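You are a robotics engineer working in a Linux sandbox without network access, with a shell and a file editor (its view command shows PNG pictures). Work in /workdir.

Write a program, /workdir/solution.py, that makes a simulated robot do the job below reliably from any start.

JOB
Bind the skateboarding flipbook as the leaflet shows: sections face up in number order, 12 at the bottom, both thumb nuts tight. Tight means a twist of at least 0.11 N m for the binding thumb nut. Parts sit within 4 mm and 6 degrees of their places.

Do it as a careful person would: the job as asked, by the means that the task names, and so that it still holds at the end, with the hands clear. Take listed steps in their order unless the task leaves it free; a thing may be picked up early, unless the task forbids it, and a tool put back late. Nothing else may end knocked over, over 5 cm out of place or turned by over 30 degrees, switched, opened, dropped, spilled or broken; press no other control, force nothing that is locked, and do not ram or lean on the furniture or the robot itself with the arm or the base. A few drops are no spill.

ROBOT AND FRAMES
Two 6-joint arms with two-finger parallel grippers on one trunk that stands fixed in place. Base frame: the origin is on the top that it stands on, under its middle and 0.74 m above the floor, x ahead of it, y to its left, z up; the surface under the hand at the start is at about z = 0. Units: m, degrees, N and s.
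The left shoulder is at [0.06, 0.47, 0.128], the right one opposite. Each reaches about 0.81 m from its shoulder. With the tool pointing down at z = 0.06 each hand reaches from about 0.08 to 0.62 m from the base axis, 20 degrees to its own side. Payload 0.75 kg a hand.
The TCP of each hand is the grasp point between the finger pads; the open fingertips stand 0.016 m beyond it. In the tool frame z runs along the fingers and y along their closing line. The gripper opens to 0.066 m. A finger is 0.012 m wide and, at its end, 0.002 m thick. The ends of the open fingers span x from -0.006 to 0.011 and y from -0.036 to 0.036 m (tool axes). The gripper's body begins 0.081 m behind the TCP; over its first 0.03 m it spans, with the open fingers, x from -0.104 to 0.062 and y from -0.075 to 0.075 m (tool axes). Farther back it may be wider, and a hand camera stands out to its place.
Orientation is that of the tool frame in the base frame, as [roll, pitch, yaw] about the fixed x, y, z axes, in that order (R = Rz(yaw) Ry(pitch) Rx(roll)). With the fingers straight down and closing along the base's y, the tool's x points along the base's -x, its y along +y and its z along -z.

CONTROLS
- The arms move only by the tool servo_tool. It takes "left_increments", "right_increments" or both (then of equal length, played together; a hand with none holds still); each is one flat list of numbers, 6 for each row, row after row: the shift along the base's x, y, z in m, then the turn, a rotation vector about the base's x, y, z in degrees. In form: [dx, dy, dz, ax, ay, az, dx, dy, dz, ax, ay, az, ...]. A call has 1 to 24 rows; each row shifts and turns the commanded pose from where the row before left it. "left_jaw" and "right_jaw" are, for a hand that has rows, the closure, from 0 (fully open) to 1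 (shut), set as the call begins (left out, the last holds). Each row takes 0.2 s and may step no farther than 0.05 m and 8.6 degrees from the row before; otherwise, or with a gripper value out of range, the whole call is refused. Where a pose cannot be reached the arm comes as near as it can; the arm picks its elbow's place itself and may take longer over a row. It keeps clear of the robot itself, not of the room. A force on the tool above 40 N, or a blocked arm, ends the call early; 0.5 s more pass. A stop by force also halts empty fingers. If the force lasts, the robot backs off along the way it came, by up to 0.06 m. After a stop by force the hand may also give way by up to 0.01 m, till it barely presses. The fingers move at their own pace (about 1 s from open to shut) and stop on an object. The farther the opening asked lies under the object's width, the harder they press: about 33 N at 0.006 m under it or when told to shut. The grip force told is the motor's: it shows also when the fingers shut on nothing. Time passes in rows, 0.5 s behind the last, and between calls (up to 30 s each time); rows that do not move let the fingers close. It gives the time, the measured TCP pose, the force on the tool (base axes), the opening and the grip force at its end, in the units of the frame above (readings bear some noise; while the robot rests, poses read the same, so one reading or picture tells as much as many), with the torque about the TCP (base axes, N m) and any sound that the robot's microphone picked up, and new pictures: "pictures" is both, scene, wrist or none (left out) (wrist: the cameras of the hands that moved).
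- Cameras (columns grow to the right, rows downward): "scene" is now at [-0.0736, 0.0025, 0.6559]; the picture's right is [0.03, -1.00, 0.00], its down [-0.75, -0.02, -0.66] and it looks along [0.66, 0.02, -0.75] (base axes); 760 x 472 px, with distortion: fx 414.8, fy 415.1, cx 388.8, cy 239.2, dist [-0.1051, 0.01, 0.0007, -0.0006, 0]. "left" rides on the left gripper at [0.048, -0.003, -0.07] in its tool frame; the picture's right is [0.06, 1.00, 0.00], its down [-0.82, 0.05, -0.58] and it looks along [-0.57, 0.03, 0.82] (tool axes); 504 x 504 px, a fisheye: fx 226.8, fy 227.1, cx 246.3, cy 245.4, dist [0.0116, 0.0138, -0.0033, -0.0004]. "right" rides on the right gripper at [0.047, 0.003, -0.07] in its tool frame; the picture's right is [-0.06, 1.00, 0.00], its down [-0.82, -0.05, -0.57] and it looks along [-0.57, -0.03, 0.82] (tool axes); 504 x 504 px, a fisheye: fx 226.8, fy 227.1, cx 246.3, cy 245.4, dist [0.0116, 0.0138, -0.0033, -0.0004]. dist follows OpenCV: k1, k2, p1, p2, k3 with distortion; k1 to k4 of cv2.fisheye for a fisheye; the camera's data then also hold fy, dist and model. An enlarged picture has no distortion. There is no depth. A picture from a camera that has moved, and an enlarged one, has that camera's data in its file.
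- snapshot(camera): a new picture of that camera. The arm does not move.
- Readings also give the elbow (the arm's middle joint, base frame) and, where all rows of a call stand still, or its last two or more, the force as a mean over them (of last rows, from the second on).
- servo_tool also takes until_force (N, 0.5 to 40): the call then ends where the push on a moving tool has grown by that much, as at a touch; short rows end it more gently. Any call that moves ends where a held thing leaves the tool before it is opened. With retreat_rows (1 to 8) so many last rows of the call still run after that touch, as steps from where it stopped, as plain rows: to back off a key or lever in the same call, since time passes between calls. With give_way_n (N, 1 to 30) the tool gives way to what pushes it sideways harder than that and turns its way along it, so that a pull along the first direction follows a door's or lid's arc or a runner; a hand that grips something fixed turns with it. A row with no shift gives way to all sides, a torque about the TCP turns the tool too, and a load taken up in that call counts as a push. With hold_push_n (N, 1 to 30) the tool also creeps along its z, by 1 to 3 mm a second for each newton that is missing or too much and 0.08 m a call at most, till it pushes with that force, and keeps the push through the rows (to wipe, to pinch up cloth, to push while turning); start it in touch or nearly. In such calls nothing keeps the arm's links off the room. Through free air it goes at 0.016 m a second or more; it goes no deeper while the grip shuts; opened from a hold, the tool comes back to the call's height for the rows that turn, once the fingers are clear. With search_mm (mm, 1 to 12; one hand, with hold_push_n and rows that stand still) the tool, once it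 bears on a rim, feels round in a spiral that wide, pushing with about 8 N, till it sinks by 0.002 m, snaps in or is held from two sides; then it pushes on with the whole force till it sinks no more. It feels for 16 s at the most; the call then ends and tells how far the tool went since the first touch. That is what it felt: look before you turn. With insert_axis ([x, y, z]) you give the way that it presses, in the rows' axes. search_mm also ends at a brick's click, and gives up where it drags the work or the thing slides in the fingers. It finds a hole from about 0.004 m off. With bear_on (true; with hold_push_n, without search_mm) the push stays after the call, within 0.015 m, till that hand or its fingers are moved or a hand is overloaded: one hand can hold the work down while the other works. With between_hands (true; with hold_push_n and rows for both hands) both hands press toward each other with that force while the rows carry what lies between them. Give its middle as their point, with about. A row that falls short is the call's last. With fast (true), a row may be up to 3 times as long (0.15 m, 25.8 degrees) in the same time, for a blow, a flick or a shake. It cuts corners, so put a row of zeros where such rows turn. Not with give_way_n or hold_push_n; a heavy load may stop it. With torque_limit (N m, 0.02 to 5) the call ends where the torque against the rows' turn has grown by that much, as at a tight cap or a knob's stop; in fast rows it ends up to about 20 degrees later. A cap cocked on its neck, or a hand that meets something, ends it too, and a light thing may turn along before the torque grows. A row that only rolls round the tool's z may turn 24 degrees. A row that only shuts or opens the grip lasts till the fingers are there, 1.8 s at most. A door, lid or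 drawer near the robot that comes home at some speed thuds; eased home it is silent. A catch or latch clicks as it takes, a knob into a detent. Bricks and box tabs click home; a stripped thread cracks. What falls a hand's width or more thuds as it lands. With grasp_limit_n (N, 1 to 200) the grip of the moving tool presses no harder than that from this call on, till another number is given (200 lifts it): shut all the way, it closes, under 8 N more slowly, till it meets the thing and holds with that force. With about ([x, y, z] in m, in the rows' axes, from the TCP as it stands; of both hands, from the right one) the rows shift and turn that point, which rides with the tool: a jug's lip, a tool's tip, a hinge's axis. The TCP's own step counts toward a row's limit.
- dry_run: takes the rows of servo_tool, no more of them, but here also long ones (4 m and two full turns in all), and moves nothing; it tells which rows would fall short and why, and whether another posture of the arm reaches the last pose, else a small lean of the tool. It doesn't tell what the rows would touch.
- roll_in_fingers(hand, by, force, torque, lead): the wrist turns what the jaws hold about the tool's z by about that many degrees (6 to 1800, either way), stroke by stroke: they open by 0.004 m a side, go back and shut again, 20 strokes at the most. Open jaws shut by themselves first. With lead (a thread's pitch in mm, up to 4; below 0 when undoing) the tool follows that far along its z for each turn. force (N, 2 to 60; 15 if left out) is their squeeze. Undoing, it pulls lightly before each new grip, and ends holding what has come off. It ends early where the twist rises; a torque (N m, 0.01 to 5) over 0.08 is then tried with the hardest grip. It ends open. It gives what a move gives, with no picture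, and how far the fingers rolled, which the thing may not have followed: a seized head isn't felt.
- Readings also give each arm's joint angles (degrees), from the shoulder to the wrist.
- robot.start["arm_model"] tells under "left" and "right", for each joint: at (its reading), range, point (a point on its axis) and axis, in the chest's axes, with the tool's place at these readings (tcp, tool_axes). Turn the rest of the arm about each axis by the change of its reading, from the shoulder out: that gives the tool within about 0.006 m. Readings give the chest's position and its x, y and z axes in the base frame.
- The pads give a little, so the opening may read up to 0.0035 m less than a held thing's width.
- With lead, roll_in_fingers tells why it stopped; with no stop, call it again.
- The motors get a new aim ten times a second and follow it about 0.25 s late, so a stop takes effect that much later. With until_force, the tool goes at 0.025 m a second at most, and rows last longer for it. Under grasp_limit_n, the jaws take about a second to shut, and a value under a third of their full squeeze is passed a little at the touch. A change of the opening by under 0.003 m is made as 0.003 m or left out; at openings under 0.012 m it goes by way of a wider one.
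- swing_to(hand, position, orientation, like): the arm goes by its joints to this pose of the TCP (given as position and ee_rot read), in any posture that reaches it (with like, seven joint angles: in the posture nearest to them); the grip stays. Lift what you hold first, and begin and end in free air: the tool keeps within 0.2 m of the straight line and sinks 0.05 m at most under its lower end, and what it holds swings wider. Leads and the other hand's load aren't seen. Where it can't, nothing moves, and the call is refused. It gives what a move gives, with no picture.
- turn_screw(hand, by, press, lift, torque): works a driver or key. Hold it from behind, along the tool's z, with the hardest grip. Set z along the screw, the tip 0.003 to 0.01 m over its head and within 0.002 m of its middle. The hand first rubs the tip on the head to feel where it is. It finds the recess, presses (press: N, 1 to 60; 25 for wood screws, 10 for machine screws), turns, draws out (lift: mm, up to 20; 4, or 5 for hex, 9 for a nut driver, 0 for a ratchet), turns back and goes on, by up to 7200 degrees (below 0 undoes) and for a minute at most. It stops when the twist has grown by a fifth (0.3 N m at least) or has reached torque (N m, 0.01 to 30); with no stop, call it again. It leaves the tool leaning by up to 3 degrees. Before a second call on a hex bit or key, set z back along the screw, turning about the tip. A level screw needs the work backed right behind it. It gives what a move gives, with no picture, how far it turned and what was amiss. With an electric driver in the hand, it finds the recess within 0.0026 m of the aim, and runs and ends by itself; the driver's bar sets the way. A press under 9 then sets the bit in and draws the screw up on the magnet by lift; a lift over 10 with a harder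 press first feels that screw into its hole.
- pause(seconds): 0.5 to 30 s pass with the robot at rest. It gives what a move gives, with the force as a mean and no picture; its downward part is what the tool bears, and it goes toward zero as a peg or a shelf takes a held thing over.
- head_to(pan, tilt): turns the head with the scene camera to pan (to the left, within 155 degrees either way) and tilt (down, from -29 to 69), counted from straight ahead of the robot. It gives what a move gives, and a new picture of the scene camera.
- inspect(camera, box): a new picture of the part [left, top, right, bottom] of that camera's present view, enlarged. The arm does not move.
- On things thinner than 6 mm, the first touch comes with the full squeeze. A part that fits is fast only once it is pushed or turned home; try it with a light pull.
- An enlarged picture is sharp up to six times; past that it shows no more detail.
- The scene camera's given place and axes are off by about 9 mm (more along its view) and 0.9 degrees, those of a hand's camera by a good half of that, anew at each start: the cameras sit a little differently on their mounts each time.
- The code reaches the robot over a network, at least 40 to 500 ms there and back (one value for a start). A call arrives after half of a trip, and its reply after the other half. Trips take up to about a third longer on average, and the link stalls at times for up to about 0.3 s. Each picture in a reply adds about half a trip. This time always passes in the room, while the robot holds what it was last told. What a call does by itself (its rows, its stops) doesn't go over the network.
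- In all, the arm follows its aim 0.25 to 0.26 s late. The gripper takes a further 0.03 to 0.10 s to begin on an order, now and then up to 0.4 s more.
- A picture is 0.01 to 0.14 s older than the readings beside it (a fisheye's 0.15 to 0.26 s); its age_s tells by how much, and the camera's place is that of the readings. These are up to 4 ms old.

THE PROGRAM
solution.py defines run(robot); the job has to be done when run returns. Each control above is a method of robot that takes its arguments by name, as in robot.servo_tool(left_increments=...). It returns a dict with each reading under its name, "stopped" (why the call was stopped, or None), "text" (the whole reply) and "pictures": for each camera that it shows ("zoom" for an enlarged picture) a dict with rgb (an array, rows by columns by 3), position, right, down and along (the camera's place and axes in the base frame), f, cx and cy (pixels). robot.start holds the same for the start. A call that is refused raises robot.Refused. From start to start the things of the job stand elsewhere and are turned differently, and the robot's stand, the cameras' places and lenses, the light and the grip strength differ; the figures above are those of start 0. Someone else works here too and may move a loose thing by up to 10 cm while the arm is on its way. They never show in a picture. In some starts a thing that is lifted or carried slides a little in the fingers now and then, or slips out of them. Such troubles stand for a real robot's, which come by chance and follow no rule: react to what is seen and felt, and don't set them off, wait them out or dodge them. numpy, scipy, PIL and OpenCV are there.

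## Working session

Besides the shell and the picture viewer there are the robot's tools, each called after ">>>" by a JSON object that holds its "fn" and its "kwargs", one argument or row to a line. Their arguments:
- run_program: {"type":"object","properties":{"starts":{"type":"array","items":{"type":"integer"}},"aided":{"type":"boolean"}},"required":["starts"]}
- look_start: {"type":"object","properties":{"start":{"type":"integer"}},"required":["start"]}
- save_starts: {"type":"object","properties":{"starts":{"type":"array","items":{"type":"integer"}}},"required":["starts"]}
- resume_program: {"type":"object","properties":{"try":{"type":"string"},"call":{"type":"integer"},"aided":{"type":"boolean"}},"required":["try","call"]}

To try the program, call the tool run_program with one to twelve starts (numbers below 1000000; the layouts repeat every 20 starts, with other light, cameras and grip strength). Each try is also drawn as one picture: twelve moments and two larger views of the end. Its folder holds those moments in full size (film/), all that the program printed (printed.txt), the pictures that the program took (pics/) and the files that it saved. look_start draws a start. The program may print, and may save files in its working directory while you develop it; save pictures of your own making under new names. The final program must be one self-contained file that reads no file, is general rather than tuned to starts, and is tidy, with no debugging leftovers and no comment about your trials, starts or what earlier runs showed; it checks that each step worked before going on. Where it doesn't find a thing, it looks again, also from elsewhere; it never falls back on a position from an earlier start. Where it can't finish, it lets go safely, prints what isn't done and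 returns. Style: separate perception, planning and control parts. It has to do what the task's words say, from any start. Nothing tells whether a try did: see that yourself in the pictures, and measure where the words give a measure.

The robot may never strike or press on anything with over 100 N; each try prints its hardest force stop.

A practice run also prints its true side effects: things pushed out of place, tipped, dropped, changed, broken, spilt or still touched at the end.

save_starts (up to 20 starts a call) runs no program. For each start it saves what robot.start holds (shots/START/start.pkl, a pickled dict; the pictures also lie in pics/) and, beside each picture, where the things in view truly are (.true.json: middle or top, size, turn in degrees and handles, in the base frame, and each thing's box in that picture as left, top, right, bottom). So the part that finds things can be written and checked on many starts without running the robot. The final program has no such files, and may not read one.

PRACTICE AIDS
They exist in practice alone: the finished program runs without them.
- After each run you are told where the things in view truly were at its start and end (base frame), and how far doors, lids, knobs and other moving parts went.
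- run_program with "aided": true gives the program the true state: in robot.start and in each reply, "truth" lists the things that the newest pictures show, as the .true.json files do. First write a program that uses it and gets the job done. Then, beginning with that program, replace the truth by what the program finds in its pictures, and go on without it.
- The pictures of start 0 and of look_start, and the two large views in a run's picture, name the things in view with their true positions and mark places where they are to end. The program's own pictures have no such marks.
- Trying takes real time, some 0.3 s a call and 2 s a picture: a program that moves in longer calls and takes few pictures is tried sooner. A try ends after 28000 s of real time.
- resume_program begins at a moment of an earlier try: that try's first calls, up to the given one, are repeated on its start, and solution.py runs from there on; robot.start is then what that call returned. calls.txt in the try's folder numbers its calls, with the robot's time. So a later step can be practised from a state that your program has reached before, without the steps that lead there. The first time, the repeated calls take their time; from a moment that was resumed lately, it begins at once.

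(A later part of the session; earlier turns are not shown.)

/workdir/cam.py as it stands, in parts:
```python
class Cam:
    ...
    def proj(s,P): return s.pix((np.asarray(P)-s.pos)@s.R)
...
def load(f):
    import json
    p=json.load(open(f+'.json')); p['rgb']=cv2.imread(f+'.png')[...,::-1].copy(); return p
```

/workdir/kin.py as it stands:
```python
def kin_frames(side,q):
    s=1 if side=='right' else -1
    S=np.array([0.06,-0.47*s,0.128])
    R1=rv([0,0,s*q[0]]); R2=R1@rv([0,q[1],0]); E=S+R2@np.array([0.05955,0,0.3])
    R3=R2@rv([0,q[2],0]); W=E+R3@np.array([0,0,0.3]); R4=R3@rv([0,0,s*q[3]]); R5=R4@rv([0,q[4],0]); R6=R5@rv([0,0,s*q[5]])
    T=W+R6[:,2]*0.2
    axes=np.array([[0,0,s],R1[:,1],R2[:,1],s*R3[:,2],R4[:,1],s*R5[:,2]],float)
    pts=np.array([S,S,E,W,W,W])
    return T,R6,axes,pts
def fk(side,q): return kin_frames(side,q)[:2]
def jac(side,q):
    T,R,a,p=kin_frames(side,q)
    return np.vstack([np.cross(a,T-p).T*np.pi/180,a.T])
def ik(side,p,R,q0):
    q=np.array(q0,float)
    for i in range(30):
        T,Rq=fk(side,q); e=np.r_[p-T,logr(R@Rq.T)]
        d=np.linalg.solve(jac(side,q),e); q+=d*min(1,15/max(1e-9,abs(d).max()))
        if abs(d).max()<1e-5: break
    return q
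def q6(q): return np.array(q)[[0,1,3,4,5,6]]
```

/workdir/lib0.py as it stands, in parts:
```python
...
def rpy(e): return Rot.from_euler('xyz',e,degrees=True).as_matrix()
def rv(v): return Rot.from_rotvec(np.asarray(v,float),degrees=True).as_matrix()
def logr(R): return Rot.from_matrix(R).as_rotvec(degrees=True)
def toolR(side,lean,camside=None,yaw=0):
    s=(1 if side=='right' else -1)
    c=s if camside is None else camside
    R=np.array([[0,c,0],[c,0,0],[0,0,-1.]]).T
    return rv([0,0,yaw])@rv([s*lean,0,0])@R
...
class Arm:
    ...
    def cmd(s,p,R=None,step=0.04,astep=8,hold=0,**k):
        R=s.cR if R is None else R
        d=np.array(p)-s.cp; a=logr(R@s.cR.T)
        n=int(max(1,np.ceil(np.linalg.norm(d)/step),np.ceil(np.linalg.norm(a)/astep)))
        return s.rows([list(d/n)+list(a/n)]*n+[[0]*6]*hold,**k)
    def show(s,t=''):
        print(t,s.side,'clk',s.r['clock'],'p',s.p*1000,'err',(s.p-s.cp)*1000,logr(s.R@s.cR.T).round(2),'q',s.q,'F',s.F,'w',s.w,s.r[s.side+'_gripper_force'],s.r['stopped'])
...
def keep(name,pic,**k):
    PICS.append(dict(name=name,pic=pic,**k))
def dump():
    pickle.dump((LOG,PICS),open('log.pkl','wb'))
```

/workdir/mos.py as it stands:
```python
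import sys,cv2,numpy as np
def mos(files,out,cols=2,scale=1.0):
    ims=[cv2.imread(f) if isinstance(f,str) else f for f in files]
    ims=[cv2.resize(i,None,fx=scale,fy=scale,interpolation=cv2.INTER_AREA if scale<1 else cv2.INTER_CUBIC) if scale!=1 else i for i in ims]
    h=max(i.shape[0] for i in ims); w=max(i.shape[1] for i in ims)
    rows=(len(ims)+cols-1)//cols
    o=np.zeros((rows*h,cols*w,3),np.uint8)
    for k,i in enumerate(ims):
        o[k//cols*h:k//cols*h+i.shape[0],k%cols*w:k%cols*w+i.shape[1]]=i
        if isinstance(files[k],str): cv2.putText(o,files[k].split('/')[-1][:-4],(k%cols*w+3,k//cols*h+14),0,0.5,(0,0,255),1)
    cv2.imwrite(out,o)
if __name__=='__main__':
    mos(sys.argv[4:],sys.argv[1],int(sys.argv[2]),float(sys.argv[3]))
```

View /workdir/pics/a.png

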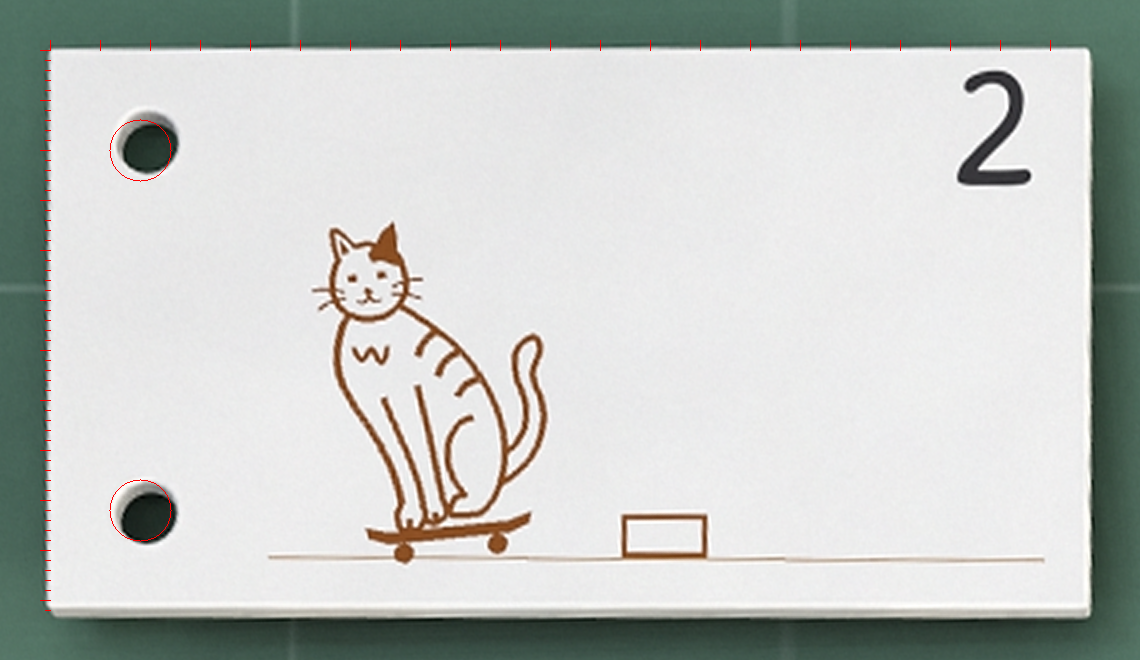

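View /workdir/pics/b.png

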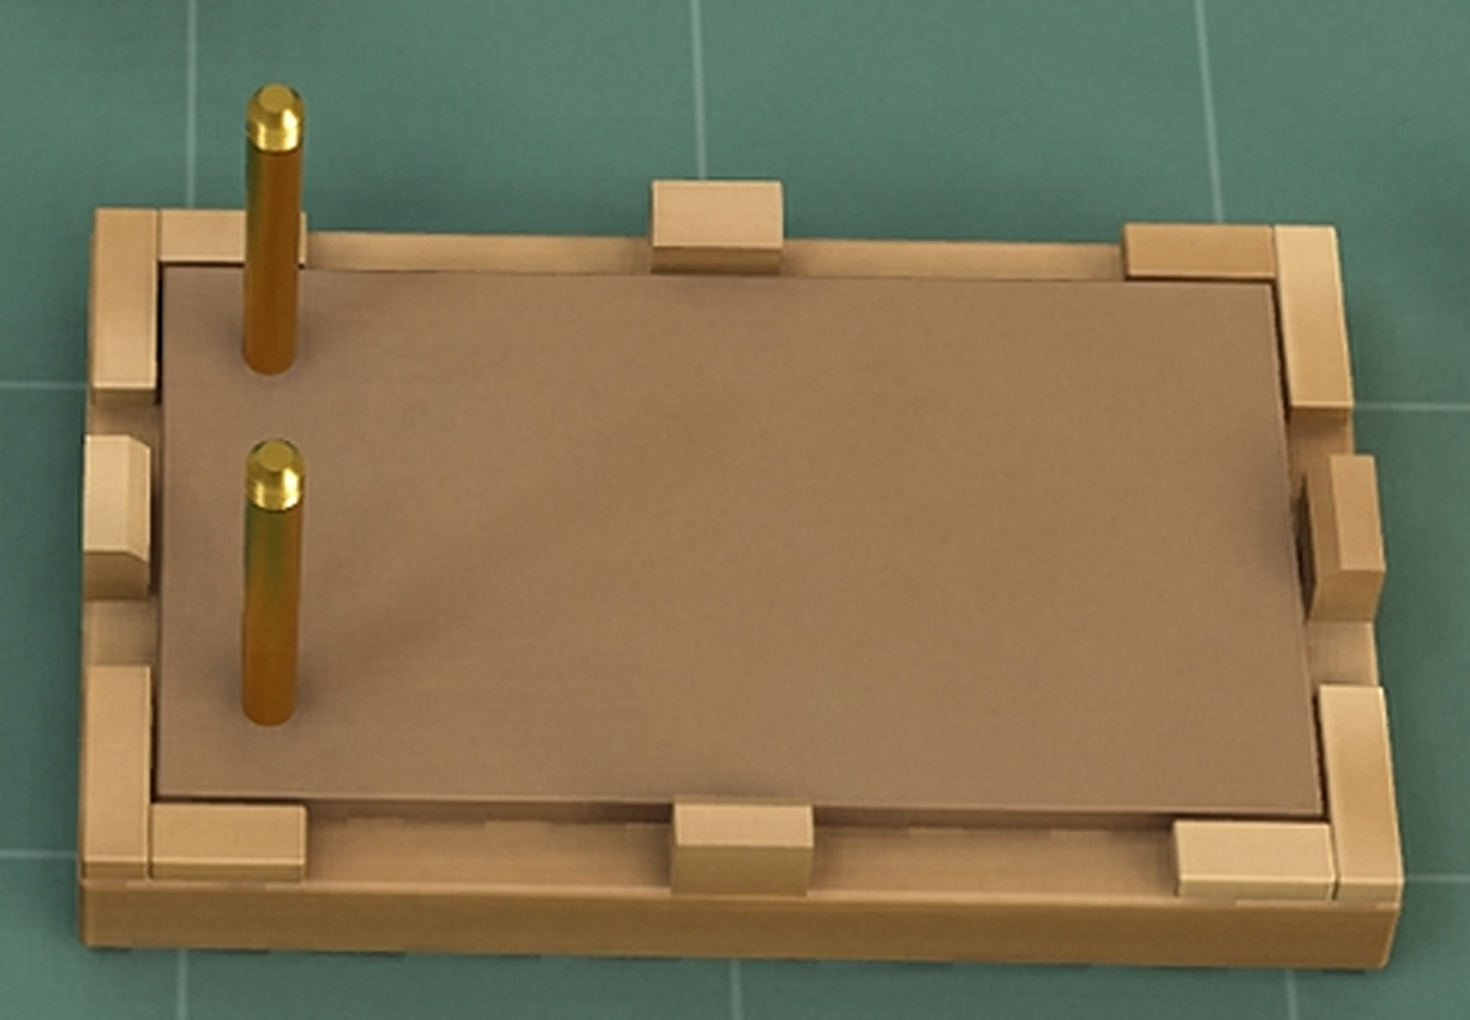

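```bash
cd /workdir; cat > e2.py <<'E'
import time
def jrows(A,qs,**k):
    rows=[]; p,R=A.cp,A.cR
    for q in qs:
        p2,R2=fk(A.side,q); rows.append(list(p2-p)+list(logr(R2@R.T))); p,R=p2,R2
    return A.rows(rows,**k)
def run(robot):
    T={t['name']:t for t in robot.start['truth']}
    arms={s:Arm(robot,s) for s in ('left','right')}
    for a in arms.values():
        a.cR=rpy([180,0,180])
    arms['left'].cmd([0.3,0.35,0.25]); arms['right'].cmd([0.3,-0.35,0.25])
    fc=np.array(T['front cover']['centre']); jig=fc+[-0.19,0,0]
    rng=np.random.default_rng(0)
    for side,A in arms.items():
        R=toolR(side,20)
        A.cmd(A.cp,R)
        for n,t in T.items():
            c=np.array(t['centre'])
            if 'section' in n and (c[1]>fc[1])==(side=='left'):
                t0=time.time()
                A.cmd(c+[0,0.03,0.08],R,hold=2); t1=time.time()
                r=robot.snapshot(camera=side); t2=time.time()
                A.show(n); print(t1-t0,t2-t1)
                keep(n,r['pictures'][side],side=side,r={a:b for a,b in r.items() if a!='pictures'},rA={a:b for a,b in A.r.items() if a!='pictures'})
        A.cmd(jig+[0,0.02,0.12],R,hold=2)
        q0=ik(side,A.cp,A.cR,q6(A.q))
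        for i in range(16):
            d=rng.normal(size=6)*[1,1,1,2,2,2]*(1.5 if i%2 else 0.7)
            qa=ik(side,A.cp,A.cR,q6(A.q)); qb=q0+d
            t0=time.time()
            jrows(A,[qa+(qb-qa)*u for u in (0.25,0.5,0.75,1,1,1,1,1)]); t1=time.time()
            r=robot.snapshot(camera=side); t2=time.time()
            A.show('j'); print(t1-t0,t2-t1)
            keep('jig',r['pictures'][side],side=side,r={a:b for a,b in r.items() if a!='pictures'},rA={a:b for a,b in A.r.items() if a!='pictures'})
        A.cmd(jig+[0,0.02,0.2],R)
        A.cmd([0.3,0.35 if side=='left' else -0.35,0.25])
    print(r.keys())
    dump()
E
cat lib0.py kin.py e2.py > solution.py
```

```text
(no output)
```

>>> {"fn": "run_program", "kwargs": {
  "starts": [0],
  "aided": true
}}

```text
start 0: the program ran to its end; ended at 124 s after 98 calls; force stops 0; side effects: none; picture: runs/005_start0/film.png
truly, at the start (base frame, m): card section one middle [0.385, -0.22, 0.018], turned -90.0 degrees; card section two middle [0.275, 0.12, 0.018], turned -90.0 degrees; card section three middle [0.495, -0.355, 0.018], turned -90.0 degrees; card section four middle [0.385, 0.255, 0.018], turned -90.0 degrees; card section five middle [0.495, 0.255, 0.018], turned -90.0 degrees; card section six middle [0.275, -0.355, 0.018], turned -90.0 degrees; card section seven middle [0.275, 0.255, 0.018], turned -90.0 degrees; card section eight middle [0.495, -0.22, 0.018], turned -90.0 degrees; card section nine middle [0.385, 0.12, 0.018], turned -90.0 degrees; card section ten middle [0.495, 0.12, 0.018], turned -90.0 degrees; card section eleven middle [0.275, -0.22, 0.018], turned -90.0 degrees; card section twelve middle [0.385, -0.355, 0.018], turned -90.0 degrees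; front cover middle [0.495, -0.05, 0.018], turned -90.0 degrees; spine bar middle [0.41, 0.005, 0.019], turned -90.0 degrees; binding thumb nut middle [0.419, -0.07, 0.016], turned -164.0 degrees; binding thumb nut middle [0.344, -0.142, 0.016], turned -50.0 degrees
truly, at the end (base frame, m): card section one middle [0.385, -0.22, 0.018], turned -90.0 degrees; card section two middle [0.275, 0.12, 0.018], turned -90.0 degrees; card section three middle [0.495, -0.355, 0.018], turned -90.0 degrees; card section four middle [0.385, 0.255, 0.018], turned -90.0 degrees; card section five middle [0.495, 0.255, 0.018], turned -90.0 degrees; card section six middle [0.275, -0.355, 0.018], turned -90.0 degrees; card section seven middle [0.275, 0.255, 0.018], turned -90.0 degrees; card section eight middle [0.495, -0.22, 0.018], turned -90.0 degrees; card section nine middle [0.385, 0.12, 0.018], turned -90.0 degrees; card section ten middle [0.495, 0.12, 0.018], turned -90.0 degrees; card section eleven middle [0.275, -0.22, 0.018], turned -90.0 degrees; card section twelve middle [0.385, -0.355, 0.018], turned -90.0 degrees; front cover middle [0.495, -0.05, 0.018], turned -90.0 degrees; spine bar middle [0.41, 0.005, 0.019], turned -90.0 degrees; binding thumb nut middle [0.419, -0.07, 0.016], turned -164.0 degrees; binding thumb nut middle [0.344, -0.142, 0.016], turned -50.0 degrees
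0.13 -0.12] q [ 57.7  19.1   0.   83.7   9.3  62.4 142.3] F [-3.6 -5.3 -0.3] w 0.066 0.1 None
1.2059504985809326 0.7238919734954834
j right clk 96.9 p [333.3 -38.  140.9] err [-4.2026 -3.9146 -0.5316] [-1.91  0.31  0.17] q [ 54.9  19.1   0.   83.1   8.2  59.6 143.7] F [-3.5 -4.7 -1.7] w 0.066 0.0 None
1.2611017227172852 0.730048418045044
j right clk 99.2 p [295.4 -33.6 135.5] err [ 0.0124 -2.244   6.1859] [-0.89 -0.74 -0.12] q [ 57.2  19.2   0.   83.5  12.4  64.  144.8] F [-1.5 -1.1  1.1] w 0.066 0.1 None
1.1978321075439453 0.946652889251709
j right clk 101.6 p [322.2 -50.1 125.4] err [-2.6725 -1.9496  6.5828] [-0.86 -0.09 -0.03] q [ 53.5  20.    0.   84.2  12.8  63.4 144.3] F [0.9 1.2 3.2] w 0.066 0.1 None
1.2389016151428223 0.7468466758728027
j right clk 104.0 p [306.  -26.  134.2] err [ -3.1758  -4.3802 -15.318 ] [-3.23  1.34 -0.15] q [ 57.2  20.1   0.   82.7  11.2  61.4 144.7] F [ 0.1  0.8 -3.6] w 0.066 0.0 None
1.2091145515441895 0.7476816177368164
j right clk 106.4 p [311.4 -30.3 134.6] err [-3.8113 -0.4915 -9.2363] [-2.19  0.62 -0.55] q [ 56.9  20.    0.   82.5   9.6  61.9 139.4] F [-0.2  1.1 -2.1] w 0.066 0.0 None
1.3474373817443848 0.9540939331054688
j right clk 108.7 p [311.8 -35.  133.3] err [-0.2897 -1.209  -7.8622] [-2.22  0.29 -0.16] q [ 57.2  20.    0.   82.5   7.8  62.9 142.7] F [ 3.8  5.  -0.8] w 0.066 0.1 None
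1.3127336502075195 0.7318267822265625
j right clk 111.1 p [301.5 -46.3 113.4] err [ -2.3454  -1.5841 -11.    ] [-2.63  0.64 -0.09] q [ 56.4  19.9   0.   86.4  11.   62.4 138.8] F [ 3.2  6.3 -1.6] w 0.066 0.1 None
1.3165075778961182 0.7403643131256104
j right clk 113.5 p [289.3 -36.1 120.9] err [-2.1575 -4.8326 -5.9606] [-2.35  0.07  0.2 ] q [ 58.1  19.9   0.   85.   11.1  63.4 143.4] F [-1.2 -2.  -2.2] w 0.066 0.0 None
1.3361237049102783 0.9545176029205322
j right clk 115.8 p [304.4  -2.2 149.5] err [ -3.6286  -3.5886 -13.5362] [-3.24  0.93 -0.09] q [ 58.   19.8   0.   81.7  13.9  56.9 142.9] F [-0.4 -0.5 -1.7] w 0.066 0.1 None
1.3005402088165283 0.7834124565124512
j right clk 118.2 p [304.9 -29.8 132.7] err [-2.0478  1.4452 -9.4828] [-2.28  0.53 -0.12] q [ 57.1  19.7   0.   83.4  10.9  61.7 144.2] F [ 4.9  7.4 -0.3] w 0.066 0.1 None
1.2062408924102783 0.7247872352600098
j right clk 120.6 p [321.1 -23.5 128. ] err [-4.0036 -0.7481  6.6029] [-0.97 -0.19 -0.22] q [ 56.6  20.3   0.   84.1   9.7  56.5 139.7] F [0.2 1.9 3.2] w 0.066 0.0 None
1.181023120880127 0.906585693359375
dict_keys(['stopped', 'text', 'taken', 'truth', 'pictures'])
```

```bash
cd /workdir; d=$(ls -d runs/* | tail -1); head -40 $d/printed.txt; ls $d/pics | grep png | tr '\n' ' '
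```

```text
card section two left clk 8.7 p [271.8 154.5 102.1] err [-3.2  4.5  4.1] [1.1  0.47 0.03] q [ 49.6   0.5   0.  116.6  16.4  49.7 130.5] F [-2.7  6.2  0.3] w 0.066 0.0 None
1.727506160736084 0.8645403385162354
card section four left clk 10.9 p [381.6 285.6 102.1] err [-3.4  0.6  4.1] [0.8  0.28 0.1 ] q [ 20.2   3.    0.  113.5  21.3  58.7  99.9] F [-7.4  1.9 -0.8] w 0.066 0.0 None
1.1445603370666504 0.8362600803375244
card section five left clk 12.6 p [492.2 284.6  99.5] err [-2.8 -0.4  1.5] [0.6  0.57 0.2 ] q [15.3 21.6  0.  87.2 20.5 67.6 98.3] F [-8.2  2.  -2.1] w 0.066 0.0 None
1.2452940940856934 0.9432199001312256
card section seven left clk 15.0 p [275.2 286.4  98.6] err [0.2 1.4 0.6] [ 1.    1.04 -0.07] q [ 28.5 -13.7   0.  132.9  21.3  54.3 107.1] F [ 6.5 -2.4 -0.5] w 0.066 0.0 None
1.253279685974121 0.8233137130737305
card section nine left clk 17.1 p [383.4 153.5  99.2] err [-1.6  3.5  1.2] [0.8  0.28 0.2 ] q [ 37.7  14.5   0.   98.1  18.3  56.8 119.2] F [-6.1  5.1 -1.7] w 0.066 0.0 None
1.1491591930389404 0.8387820720672607
card section ten left clk 18.9 p [491.8 149.9  96.2] err [-3.2 -0.1 -1.8] [0.8  0.57 0.2 ] q [ 30.4  32.1   0.   70.6  18.   68.7 115.3] F [-9.8  5.4 -2.6] w 0.066 0.1 None
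0.9419245719909668 1.0505597591400146
j left clk 23.7 p [304.2 -27.6 136.6] err [-0.1712  3.5493 -0.3465] [ 1.49  0.1  -0.01] q [ 60.6  29.3   0.   67.3  10.   67.  148.5] F [-3.5  5.2 -0.5] w 0.066 0.0 None
1.2642738819122314 0.8226220607757568
j left clk 26.1 p [302.2 -37.1 128.9] err [-1.2528  4.3679 -1.9833] [1.59 0.33 0.3 ] q [ 62.4  30.8   0.   66.3   6.2  65.7 148.3] F [-4.4  9.9 -1.4] w 0.066 0.0 None
1.227196216583252 1.0018370151519775
j left clk 28.4 p [323.6 -25.8 130.6] err [ -1.4029   0.2108 -14.6216] [ 2.2   0.75 -0.07] q [ 59.1  30.9   0.   65.9   8.9  66.4 147.7] F [ 2.4 -4.6  0.5] w 0.066 0.0 None
1.5586273670196533 0.83365797996521
j left clk 30.8 p [294.5 -42.7 132.1] err [1.5895 2.6452 3.3215] [ 0.96 -0.25  0.08] q [ 61.   30.8   0.   66.4  13.8  65.6 149.2] F [-0.5  0.2  2.1] w 0.066 0.1 None
1.4041547775268555 0.7684535980224609
j left clk 33.2 p [304.8 -33.5 128.2] err [ -0.3176   0.7025 -12.3827] [1.81 0.79 0.26] q [ 61.1  30.8   0.   66.5   9.   66.3 148.4] F [ 0.8 -1.4 -2.7] w 0.066 0.0 None
1.2949929237365723 1.0572161674499512
j left clk 35.5 p [310.9 -25.3 128.2] err [ -2.1104  -0.2385 -14.71  ] [ 2.47  0.55 -0.4 ] q [ 59.4  30.8   0.   66.3  11.3  68.  149.1] F [ 0.4 -0.8 -2.2] w 0.066 0.1 None
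1.3101773262023926 0.7982909679412842
j left clk 37.9 p [306.4 -32.4 127.9] err [  0.6461   1.9578 -10.7038] [ 2.29  0.71 -0.11] q [ 60.   30.7   0.   66.9  12.   66.1 150.1] F [ 4.  -7.   2.1] w 0.066 0.0 None
1.4018938541412354 0.8331289291381836
j left clk 40.3 p [282.4 -21.5 121.4] err [0.9854 1.3306 1.1996] [ 0.88 -0.12  0.21] q [ 62.5  30.7   0.   67.1   9.1  71.6 154. ] F [-0.7  3.3  0.6] w 0.066 0.0 None
1.4391021728515625 0.9597465991973877
j left clk 42.6 p [296.  -30.6 123.7] err [-2.1387  1.2511 -2.9227] [1.47 0.39 0.18] q [ 62.   30.7   0.   67.1   8.4  67.5 149.3] F [-0.3  0.7  1.1] w 0.066 0.0 None
1.336714744567871 0.7792353630065918
j left clk 45.0 p [321.3 -31.4 127.5] err [-0.8207  0.9278 -5.7508] [ 1.73  0.17 -0.06] q [ 58.8  30.8   0.   67.1  11.7  64.  146.3] F [ 2.9 -4.8  2.4] w 0.066 0.0 None
1.2909605503082275 0.9516313076019287
j left clk 47.4 p [308.7 -22.1 121.3] err [  2.4803  -0.0762 -16.1869] [2.22 0.66 0.19] q [ 60.1  30.7   0.   67.5   9.3  67.6 147.7] F [ 5.6 -9.1  0. ] w 0.066 0.1 None
1.3417437076568604 0.9486467838287354
j left clk 49.8 p [301.3 -23.8 111.5] err [0.8883 2.0018 1.2643] [0.96 0.08 0.04] q [ 62.7  31.4   0.   67.7   3.7  67.6 149.7] F [-3.   5.9 -0.2] w 0.066 0.0 None
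1.2588660717010498 0.821251392364502
j left clk 52.1 p [300.9 -27.  115. ] err [ -2.1968   1.2057 -19.1888] [ 2.97  1.04 -0.16] q [ 61.4  31.2   0.   67.8   8.1  66.7 149.3] F [ 4.7 -9.3  0.3] w 0.066 0.0 None
1.2592451572418213 0.7335240840911865
j left clk 54.5 p [308.4 -27.6 108. ] err [-2.4658  1.5747  0.8723] [1.12 0.24 0.19] q [ 60.8  32.3   0.   67.2   8.2  66.4 145. ] F [-2.4  4.7  0.2] w 0.066 0.0 None
1.253852128982544 0.9038543701171875
000_left.png 000_right.png 000_scene.png 006_left.png 008_left.png 011_left.png 013_left.png 015_left.png 018_left.png 021_left.png 024_left.png 026_left.png 028_left.png 031_left.png 033_left.png 035_left.png 038_left.png 040_left.png 042_left.png 045_left.png 047_left.png 049_left.png 052_left.png 054_left.png 056_left.png 063_right.png 065_right.png 068_right.png 070_right.png 072_right.png 075_right.png 079_right.png 081_right.png 083_right.png 086_right.png 088_right.png 090_right.png 093_right.png 095_right.png 097_right.png 100_right.png 102_right.png 104_right.png 107_right.png 109_right.png 111_right.png 114_right.png 
```

```bash
cd /workdir; d=runs/005_start0/pics; python3 mos.py pics/a.png 3 1 $d/006_left.png $d/011_left.png $d/021_left.png $d/063_right.png $d/072_right.png $d/079_right.png; cat > /tmp/a.py <<'E'
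exec(open('lib0.py').read()); exec(open('kin.py').read())
np.set_printoptions(precision=2)
L,P=pickle.load(open('runs/005_start0/log.pkl','rb'))
print(P[0]['r'])
prev={}
for l in L:
    side=l['side'];r=l['r']; q=q6(r[side+'_joint angles'])
    qm=ik(side,np.array(r[side+'_position']),rpy(r[side+'_ee_rot']),q); qc=ik(side,l['cp'],l['cR'],q)
    print(side[0],qm,'moved',qm-prev.get(side,qm),'lag',qc-qm); prev[side]=qm
E
python3 /tmp/a.py | cut -c1-400
```

```text
{'stopped': None, 'text': 'taken', 'taken': '', 'truth': [{'name': 'card section one', 'centre': [0.385, -0.22, 0.018], 'size': [0.104, 0.056, 0.003], 'yaw': -90.0, 'tilt': 0, 'foot_top_z': [0.017, 0.02]}, {'name': 'card section two', 'centre': [0.275, 0.12, 0.018], 'size': [0.104, 0.056, 0.003], 'yaw': -90.0, 'tilt': 0, 'foot_top_z': [0.017, 0.02]}, {'name': 'card section three', 'centre': [0.495
l [ 26.9  -15.66 102.1   -0.04  94.15  26.79] moved [0. 0. 0. 0. 0. 0.] lag [-0.33 -1.41  1.59  0.04 -0.76 -0.23]
r [ 26.89 -16.41 102.1   -0.13  94.94  26.78] moved [0. 0. 0. 0. 0. 0.] lag [-0.33 -0.66  1.59  0.13 -1.55 -0.21]
l [ 12.54 -20.56 108.53  18.94  88.71 102.79] moved [-14.36  -4.9    6.43  18.98  -5.44  76.  ] lag [-0.41 -0.91  1.23  0.62 -1.22 -0.8 ]
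l [ 49.61   0.45 116.56  16.4   49.84 130.55] moved [ 37.07  21.01   8.03  -2.54 -38.87  27.76] lag [-0.12  0.79  0.18  1.03 -1.93 -1.2 ]
l [ 20.2    2.95 113.48  21.26  58.76  99.99] moved [-29.41   2.5   -3.07   4.87   8.92 -30.56] lag [-0.46  0.73  0.13  1.11 -1.01 -1.49]
l [15.33 21.62 87.21 20.41 67.66 98.39] moved [ -4.87  18.67 -26.28  -0.86   8.9   -1.61] lag [-0.33  0.23  0.08  0.63 -0.72 -1.03]
l [ 28.45 -13.74 132.84  21.24  54.42 107.09] moved [ 13.11 -35.36  45.63   0.83 -13.24   8.7 ] lag [ 0.02 -0.61  0.96  0.92 -1.57 -0.92]
l [ 37.73  14.52  98.11  18.25  56.87 119.35] moved [  9.28  28.26 -34.73  -2.99   2.45  12.26] lag [ 0.02  0.37 -0.11  0.78 -0.82 -0.76]
l [ 30.4   32.08  70.54  17.98  68.79 115.42] moved [ -7.32  17.56 -27.57  -0.27  11.92  -3.93] lag [-0.36 -0.05 -0.09  0.6  -0.52 -0.9 ]
l [ 60.33  29.07  67.75  10.16  67.   147.85] moved [29.93 -3.   -2.79 -7.82 -1.79 32.43] lag [ 0.09  0.12 -0.26  0.48 -0.88 -0.27]
l [ 60.57  29.35  67.25   9.96  67.11 148.57] moved [ 0.24  0.28 -0.5  -0.21  0.11  0.72] lag [-0.06 -0.25  0.68  0.83 -1.73 -0.49]
l [ 62.47  30.75  66.23   6.16  65.82 148.4 ] moved [ 1.91  1.4  -1.02 -3.8  -1.29 -0.17] lag [-0.1  -0.14  0.2   0.69 -1.56 -0.7 ]
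l [ 59.09  30.83  65.9    8.94  66.49 147.65] moved [-3.38  0.08 -0.33  2.78  0.68 -0.75] lag [-0.3  -1.79  0.71  0.68 -1.13 -0.51]
l [ 60.99  30.79  66.36  13.82  65.68 149.21] moved [ 1.9  -0.05  0.45  4.88 -0.81  1.56] lag [ 0.04 -0.03  0.93  0.92 -1.55 -0.58]
l [ 61.15  30.79  66.36   8.97  66.45 148.47] moved [ 0.15  0.01  0.01 -4.85  0.77 -0.73] lag [-0.1  -1.53  0.6   0.38 -0.97 -0.59]
l [ 59.38  30.84  66.25  11.29  68.14 149.14] moved [-1.76  0.04 -0.11  2.33  1.69  0.67] lag [-0.48 -1.95  0.99  0.97 -1.37 -0.5 ]
l [ 59.97  30.75  66.8   12.02  66.26 150.12] moved [ 0.59 -0.09  0.54  0.72 -1.88  0.97] lag [-0.01 -1.64  1.24  0.71 -1.9  -0.42]
l [ 62.48  30.67  67.     9.04  71.74 154.02] moved [ 2.51 -0.08  0.2  -2.98  5.48  3.91] lag [-0.05 -0.3   0.88  0.66 -1.24 -0.57]
l [ 61.98  30.77  66.9    8.34  67.68 149.33] moved [-0.5   0.1  -0.1  -0.7  -4.05 -4.69] lag [-0.3  -0.65  0.83  0.61 -1.56 -0.84]
l [ 58.78  30.76  67.17  11.68  64.02 146.32] moved [-3.2  -0.01  0.27  3.34 -3.67 -3.01] lag [-0.3  -0.97  0.96  1.05 -1.44 -0.73]
l [ 60.09  30.72  67.45   9.26  67.7  147.68] moved [ 1.31 -0.04  0.28 -2.42  3.68  1.35] lag [ 0.02 -2.34  1.25  0.68 -1.11 -0.46]
l [ 62.74  31.46  67.55   3.6   67.76 149.78] moved [ 2.65  0.74  0.1  -5.66  0.06  2.11] lag [ 0.05 -0.28  0.88  0.42 -1.48 -0.16]
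l [ 61.45  31.11  67.92   8.1   66.75 149.41] moved [-1.29 -0.35  0.36  4.49 -1.01 -0.37] lag [-0.33 -2.34  0.84  0.7  -1.55 -0.53]
l [ 60.8   32.34  67.13   8.14  66.48 145.15] moved [-0.66  1.24 -0.79  0.04 -0.27 -4.27] lag [-0.3  -0.15  0.64  0.6  -1.49 -0.85]
l [ 59.9   32.34  66.91  11.43  66.71 150.56] moved [-0.89 -0.01 -0.22  3.29  0.23  5.41] lag [-0.38 -2.7   0.98  1.02 -1.64 -0.62]
l [ 60.06  32.35  66.4    7.98  68.23 151.24] moved [ 0.16  0.01 -0.51 -3.45  1.51  0.68] lag [-0.07 -0.79  0.44  0.46 -1.35 -0.57]
l [ 60.48  32.38  50.67   8.78  82.82 151.04] moved [  0.42   0.04 -15.73   0.8   14.59  -0.2 ] lag [-0.07 -2.8   0.84  1.05 -1.35 -0.58]
l [ 13.61 -20.6  108.8   18.72  87.9  103.65] moved [-46.87 -52.98  58.13   9.94   5.08 -47.39] lag [-1.48 -0.87  0.95  0.84 -0.41 -1.65]
r [ 12.51 -20.3  108.09  18.6   89.23 102.36] moved [-14.38  -3.89   6.    18.73  -5.71  75.58] lag [-0.37 -1.17  1.67  0.96 -1.74 -0.37]
r [ 33.36   9.96 104.27  18.75  57.01 114.14] moved [ 20.85  30.27  -3.83   0.15 -32.22  11.78] lag [-0.29  0.95 -0.48  1.53 -1.22 -1.16]
r [10.17 19.26 90.29 20.3  68.45 93.23] moved [-23.18   9.3  -13.98   1.55  11.43 -20.91] lag [-0.19  1.02 -0.53  1.03 -0.64 -1.01]
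r [ 19.87 -18.04 135.9   21.36  58.15  99.28] moved [  9.69 -37.3   45.62   1.06 -10.3    6.05] lag [-0.26  0.47  0.8   1.48 -2.04 -1.74]
r [ 25.94  27.6   77.29  18.51  67.76 110.15] moved [  6.07  45.64 -58.62  -2.86   9.62  10.87] lag [ 0.    0.58 -0.32  1.   -0.71 -0.65]
r [ 44.78  -3.12 122.07  17.48  50.14 124.95] moved [ 18.84 -30.72  44.78  -1.03 -17.62  14.79] lag [-0.23 -0.74  0.77  1.58 -1.84 -1.56]
r [ 13.65   0.53 116.78  21.34  59.84  93.4 ] moved [-31.13   3.65  -5.29   3.86   9.7  -31.55] lag [-0.39  1.21 -0.68  1.4  -0.39 -1.34]
r [ 56.89  18.26  84.1   11.36  62.13 143.05] moved [ 43.24  17.73 -32.68  -9.98   2.29  49.65] lag [-0.28  0.46  0.1   1.1  -1.36 -0.99]
r [ 56.94  18.37  82.94   9.56  63.17 144.37] moved [ 0.06  0.12 -1.16 -1.8   1.04  1.32] lag [-0.23 -0.06  0.32  0.94 -1.7  -0.93]
r [ 56.81  18.37  84.43   7.62  60.63 144.77] moved [-0.13 -0.01  1.49 -1.94 -2.53  0.4 ] lag [-0.46 -1.26  1.08  1.   -2.01 -0.85]
r [ 55.55  18.52  83.71  11.32  61.86 143.53] moved [-1.26  0.15 -0.72  3.71  1.23 -1.24] lag [-0.52  0.47  0.09  1.29 -1.21 -1.18]
r [ 57.87  18.64  84.91  13.3   65.2  146.26] moved [2.32 0.12 1.2  1.98 3.34 2.73] lag [-0.23 -1.06  1.42  1.34 -1.91 -0.7 ]
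r [ 57.66  19.12  83.66   9.31  62.54 142.26] moved [-0.21  0.48 -1.25 -3.99 -2.67 -3.99] lag [-0.51  0.19  0.6   1.15 -1.96 -1.28]
r [ 54.95  19.06  83.06   8.12  59.61 143.79] moved [-2.71 -0.06 -0.59 -1.19 -2.92  1.53] lag [-0.48  0.05  0.28  1.25 -1.98 -0.93]
r [ 57.18  19.16  83.5   12.43  64.04 144.81] moved [2.23 0.11 0.44 4.31 4.43 1.02] lag [-0.33  0.48  0.68  1.49 -1.31 -1.14]
r [ 53.43  19.99  84.12  12.78  63.51 144.27] moved [-3.75  0.83  0.61  0.35 -0.54 -0.55] lag [-0.38  0.57  0.59  0.95 -1.63 -1.06]
r [ 57.15  20.05  82.66  11.22  61.54 144.72] moved [ 3.72  0.06 -1.45 -1.56 -1.96  0.46] lag [-0.32 -1.58  0.2   1.09 -1.9  -1.15]
r [ 56.9   19.96  82.52   9.63  61.91 139.46] moved [-0.25 -0.08 -0.14 -1.59  0.37 -5.26] lag [-0.73 -1.11  0.4   1.3  -1.18 -1.86]
r [ 57.19  19.94  82.47   7.76  62.98 142.73] moved [ 0.29 -0.02 -0.05 -1.87  1.07  3.27] lag [-0.38 -1.29  0.89  1.34 -1.5  -1.09]
r [ 56.36  19.89  86.26  10.94  62.49 138.95] moved [-0.83 -0.04  3.78  3.18 -0.49 -3.78] lag [-0.55 -1.53  0.67  1.37 -1.47 -1.35]
r [ 58.15  19.85  84.91  11.01  63.49 143.48] moved [ 1.79 -0.04 -1.35  0.07  1.    4.53] lag [-0.4  -0.49  0.04  1.51 -1.44 -0.9 ]
r [ 58.06  19.8   81.63  13.83  56.98 142.97] moved [-0.09 -0.06 -3.28  2.82 -6.51 -0.51] lag [-0.54 -1.3   0.36  1.71 -2.02 -1.63]
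r [ 57.14  19.68  83.4   10.85  61.67 144.26] moved [-0.92 -0.12  1.77 -2.98  4.69  1.29] lag [-0.68 -1.68  1.23  1.33 -1.52 -1.47]
r [ 56.58  20.28  84.     9.65  56.66 139.82] moved [-0.56  0.61  0.6  -1.2  -5.02 -4.44] lag [-0.69  0.52  0.73  1.38 -1.73 -1.68]
r [ 57.03  19.55  70.15   9.84  76.61 146.09] moved [  0.45  -0.73 -13.85   0.19  19.95   6.27] lag [-0.43 -2.43  1.06  1.39 -1.56 -0.81]
r [ 12.98 -20.36 108.31  18.47  88.42 103.42] moved [-44.05 -39.91  38.16   8.62  11.81 -42.67] lag [-0.85 -1.11  1.45  1.09 -0.93 -1.43]
```

View /workdir/pics/a.png

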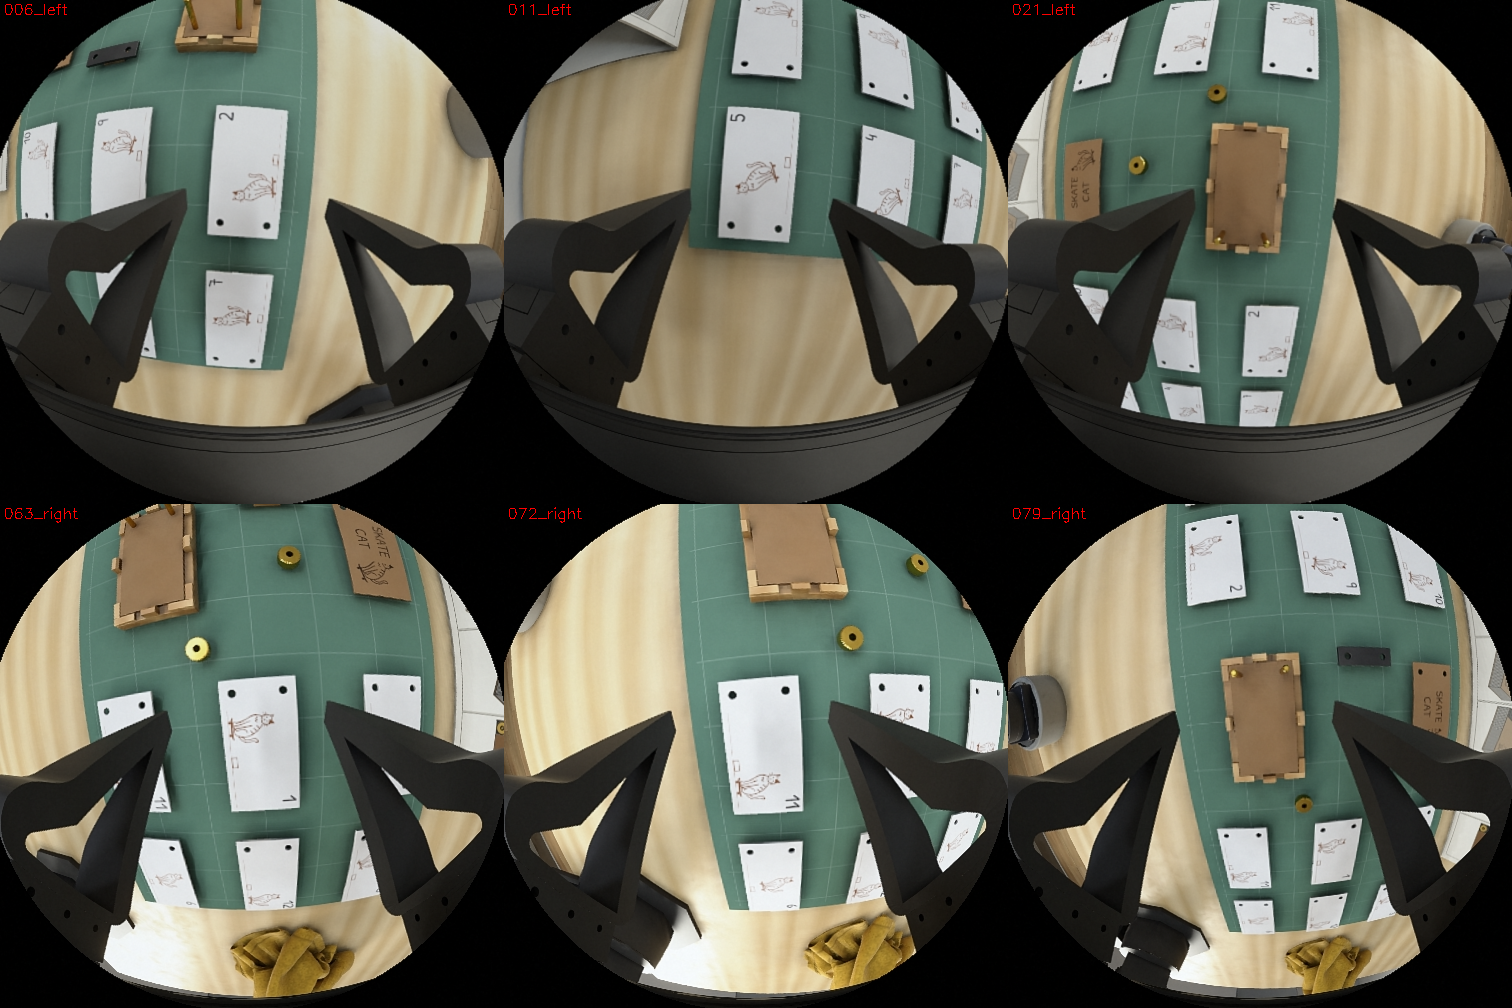

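```bash
cd /workdir; cat > gt.py <<'E'
exec(open('/workdir/lib0.py').read()); exec(open('/workdir/kin.py').read()); exec(open('/workdir/cam.py').read())
from scipy.optimize import least_squares
from scipy.ndimage import map_coordinates
import json
def card_edges(c,campos,z0=0.017,z1=0.020):
    P=[];N=[]
    for n,half,L in (([1,0,0],0.028,0.052),([-1,0,0],0.028,0.052),([0,1,0],0.052,0.028),([0,-1,0],0.052,0.028)):
        n=np.array(n,float); t=np.array([-n[1],n[0],0]); m=np.array([c[0],c[1],0])+n*half
        z=z0 if (campos-m)@n>0 else z1
        for u in np.arange(-L+0.004,L-0.0039,0.004): P.append(m+t*u+[0,0,z]); N.append(t)
    return np.array(P),np.array(N),
def true_pose(pic,cards,verbose=False,init=None):
    c=Cam(pic); rgb=c.rgb.astype(np.float32); g=rgb[...,0]; lin=g
    if init is not None: c.pos,c.R=init
    dark=cv2.dilate((rgb.max(2)<62).astype(np.uint8),np.ones((3,3)))
    for W in (22,14,8,4,3,3):
        P=[];T=[];O=[]
        for k in cards:
            p,t=card_edges(k,c.pos); P.append(p);T.append(t);O.append(np.repeat([[k[0],k[1],0.02]],len(p),0))
        P,T,O=map(np.vstack,(P,T,O))
        X=(P-c.pos)@c.R; ok=X[:,2]/np.linalg.norm(X,axis=1)>0.52
        ok&=np.abs((P-c.pos)[:,2])/np.linalg.norm(P-c.pos,axis=1)>0.5
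        P,T,O=P[ok],T[ok],O[ok]
        uv=c.proj(P); t=c.proj(P+T*1e-3)-uv; t/=np.linalg.norm(t,axis=1)[:,None]; n=np.c_[t[:,1],-t[:,0]]
        n*=np.sign(((uv-c.proj(O))*n).sum(1))[:,None]
        s=np.arange(-W-2,W+2.01,0.25); S=uv[:,None]+n[:,None]*s[None,:,None]
        pr=map_coordinates(lin,[S[...,1],S[...,0]],order=1,cval=0)
        d=pr[:,:-8]-pr[:,8:]; sm=s[4:-4]; j=d.argmax(1); i=np.arange(len(j))
        w=np.clip(d-0.5*d.max(1,keepdims=True),0,None)*(abs(sm[None]-sm[j][:,None])<2); off=(w*sm).sum(1)/(w.sum(1)+1e-9)
        E=uv+n*off[:,None]
        out=E+n*4; inn=E-n*3
        col=lambda Q:np.stack([map_coordinates(rgb[...,k],[Q[:,1],Q[:,0]],order=1) for k in range(3)],1)
        co,ci=col(out),col(inn)
        ok=(d[i,j]>35)&(co[:,1]>co[:,0]*1.15)&(ci.min(1)>120)&(co[:,1]>35)
        P,n,E=P[ok],n[ok],E[ok]; p0,R0=c.pos.copy(),c.R.copy()
        def res(x):
            c.pos=p0+x[:3]*1e-3; c.R=rv(x[3:])@R0
            return ((c.proj(P)-E)*n).sum(1)
        r=least_squares(res,np.zeros(6),loss='cauchy',f_scale=max(0.4,W/6)); e=res(r.x)
    return c,len(P),np.median(abs(e))*1.48
E
cat > /tmp/a.py <<'E'
exec(open('gt.py').read())
np.set_printoptions(precision=2)
L,P=pickle.load(open('runs/005_start0/log.pkl','rb'))
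T=json.load(open('shots/0/pics/000_scene.true.json'))['things']; cards=[t['centre'] for t in T if 'section' in t['name']]
out=[]
for p in P:
    c0=Cam(p['pic']); c,n,e=true_pose(p['pic'],cards); side=p['side']
    print(side[0],p['name'][-6:],n,round(e,2),(c.pos-c0.pos)*1000,logr(c.R@c0.R.T))
    out.append(dict(side=side,name=p['name'],c0=(c0.pos,c0.R),c=(c.pos,c.R),r=p['rA'],e=e))
pickle.dump(out,open('/tmp/gt5.pkl','wb'))
E
python3 /tmp/a.py
```

```text
l on two 251 0.26 [ 1.29  4.96 11.97] [-2.86 -0.98  1.02]
l n four 287 0.3 [ 2.84  6.79 12.37] [-2.13 -2.27  1.18]
l n five 213 0.17 [ 3.29  8.3  12.74] [-2.37 -2.34  0.99]
l  seven 255 0.32 [ 2.34  4.68 12.64] [-2.16 -1.95  1.26]
l n nine 288 0.23 [ 2.21  7.84 12.05] [-3.28 -1.53  0.99]
l on ten 241 0.24 [ 2.14  9.34 12.66] [-3.53 -1.69  0.65]
l jig 405 0.23 [-0.12  4.95 11.26] [-3.02 -0.02  0.09]
l jig 403 0.22 [-1.3   4.33 11.13] [-2.92 -0.09 -0.08]
l jig 420 0.19 [-0.24  5.05 11.54] [-2.99 -0.02  0.02]
l jig 337 0.22 [ 0.6   6.2  11.42] [-3.13 -0.1   0.29]
l jig 385 0.22 [-0.49  4.64 11.37] [-2.98 -0.04  0.04]
l jig 356 0.23 [ 0.4   4.86 11.51] [-3.    0.01  0.13]
l jig 337 0.22 [ 0.34  5.52 11.28] [-3.04 -0.1   0.2 ]
l jig 237 0.21 [-0.43  3.21 10.46] [-2.96  0.07  0.07]
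l jig 331 0.21 [-0.62  4.21 11.07] [-2.96 -0.04  0.06]
l jig 395 0.24 [ 0.78  5.62 11.57] [-3.01 -0.06  0.22]
l jig 342 0.21 [ 0.49  4.03 11.47] [-2.94  0.08  0.08]
l jig 275 0.21 [-1.07  2.86 10.66] [-2.75  0.18 -0.14]
l jig 293 0.23 [-0.38  3.73 11.13] [-2.88 -0.01  0.05]
l jig 297 0.25 [ 0.16  3.69 10.98] [-2.87  0.01  0.1 ]
l jig 279 0.2 [ 0.43  4.43 10.9 ] [-2.87 -0.09  0.21]
l jig 272 0.22 [-0.03  3.43 10.73] [-2.83  0.04  0.05]
r on one 283 0.3 [ 3.73 -8.3   2.54] [ 3.07  1.74 -1.83]
r  three 288 0.2 [ 3.03 -7.72  2.91] [ 3.47  0.57 -1.57]
r on six 268 0.21 [ 3.61 -4.22  2.25] [ 3.06  1.31 -2.04]
r  eight 243 0.3 [ 3.03 -9.76  3.65] [ 3.56  1.27 -1.29]
r eleven 225 0.19 [ 4.08 -7.04  2.03] [ 2.31  2.46 -2.13]
r twelve 334 0.21 [ 3.46 -5.76  2.54] [ 3.17  0.76 -2.01]
r jig 428 0.26 [ 5.32 -8.15  1.5 ] [ 1.52  3.07 -1.12]
r jig 396 0.26 [ 5.38 -8.23  0.98] [ 1.49  3.07 -1.24]
r jig 430 0.26 [ 5.62 -8.18  1.48] [ 1.6   3.1  -1.17]
r jig 299 0.27 [ 2.99 -7.75  1.26] [ 1.49  2.65 -1.19]
r jig 372 0.28 [ 4.95 -8.18  1.54] [ 1.48  3.   -1.21]
r jig 450 0.27 [ 5.99 -8.78  1.08] [ 1.62  3.14 -1.24]
r jig 346 0.23 [ 3.46 -8.01  1.69] [ 1.54  2.68 -1.16]
r jig 323 0.29 [ 4.06 -8.11  1.83] [ 1.67  2.77 -1.22]
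r jig 400 0.3 [ 5.33 -8.55  1.72] [ 1.54  3.08 -1.19]
r jig 407 0.29 [ 5.75 -8.71  1.62] [ 1.6   3.04 -1.22]
r jig 374 0.25 [ 5.29 -8.32  1.46] [ 1.48  3.07 -1.21]
r jig 276 0.29 [ 3.93 -6.56  1.04] [ 1.34  2.66 -1.39]
r jig 289 0.37 [ 3.27 -7.19  1.17] [ 1.38  2.6  -1.28]
r jig 553 0.28 [ 5.46 -8.54  1.64] [ 1.54  2.83 -1.19]
r jig 383 0.29 [ 5.01 -8.12  1.51] [ 1.52  2.99 -1.23]
r jig 440 0.34 [ 6.15 -8.89  1.7 ] [ 1.62  2.98 -1.36]
```

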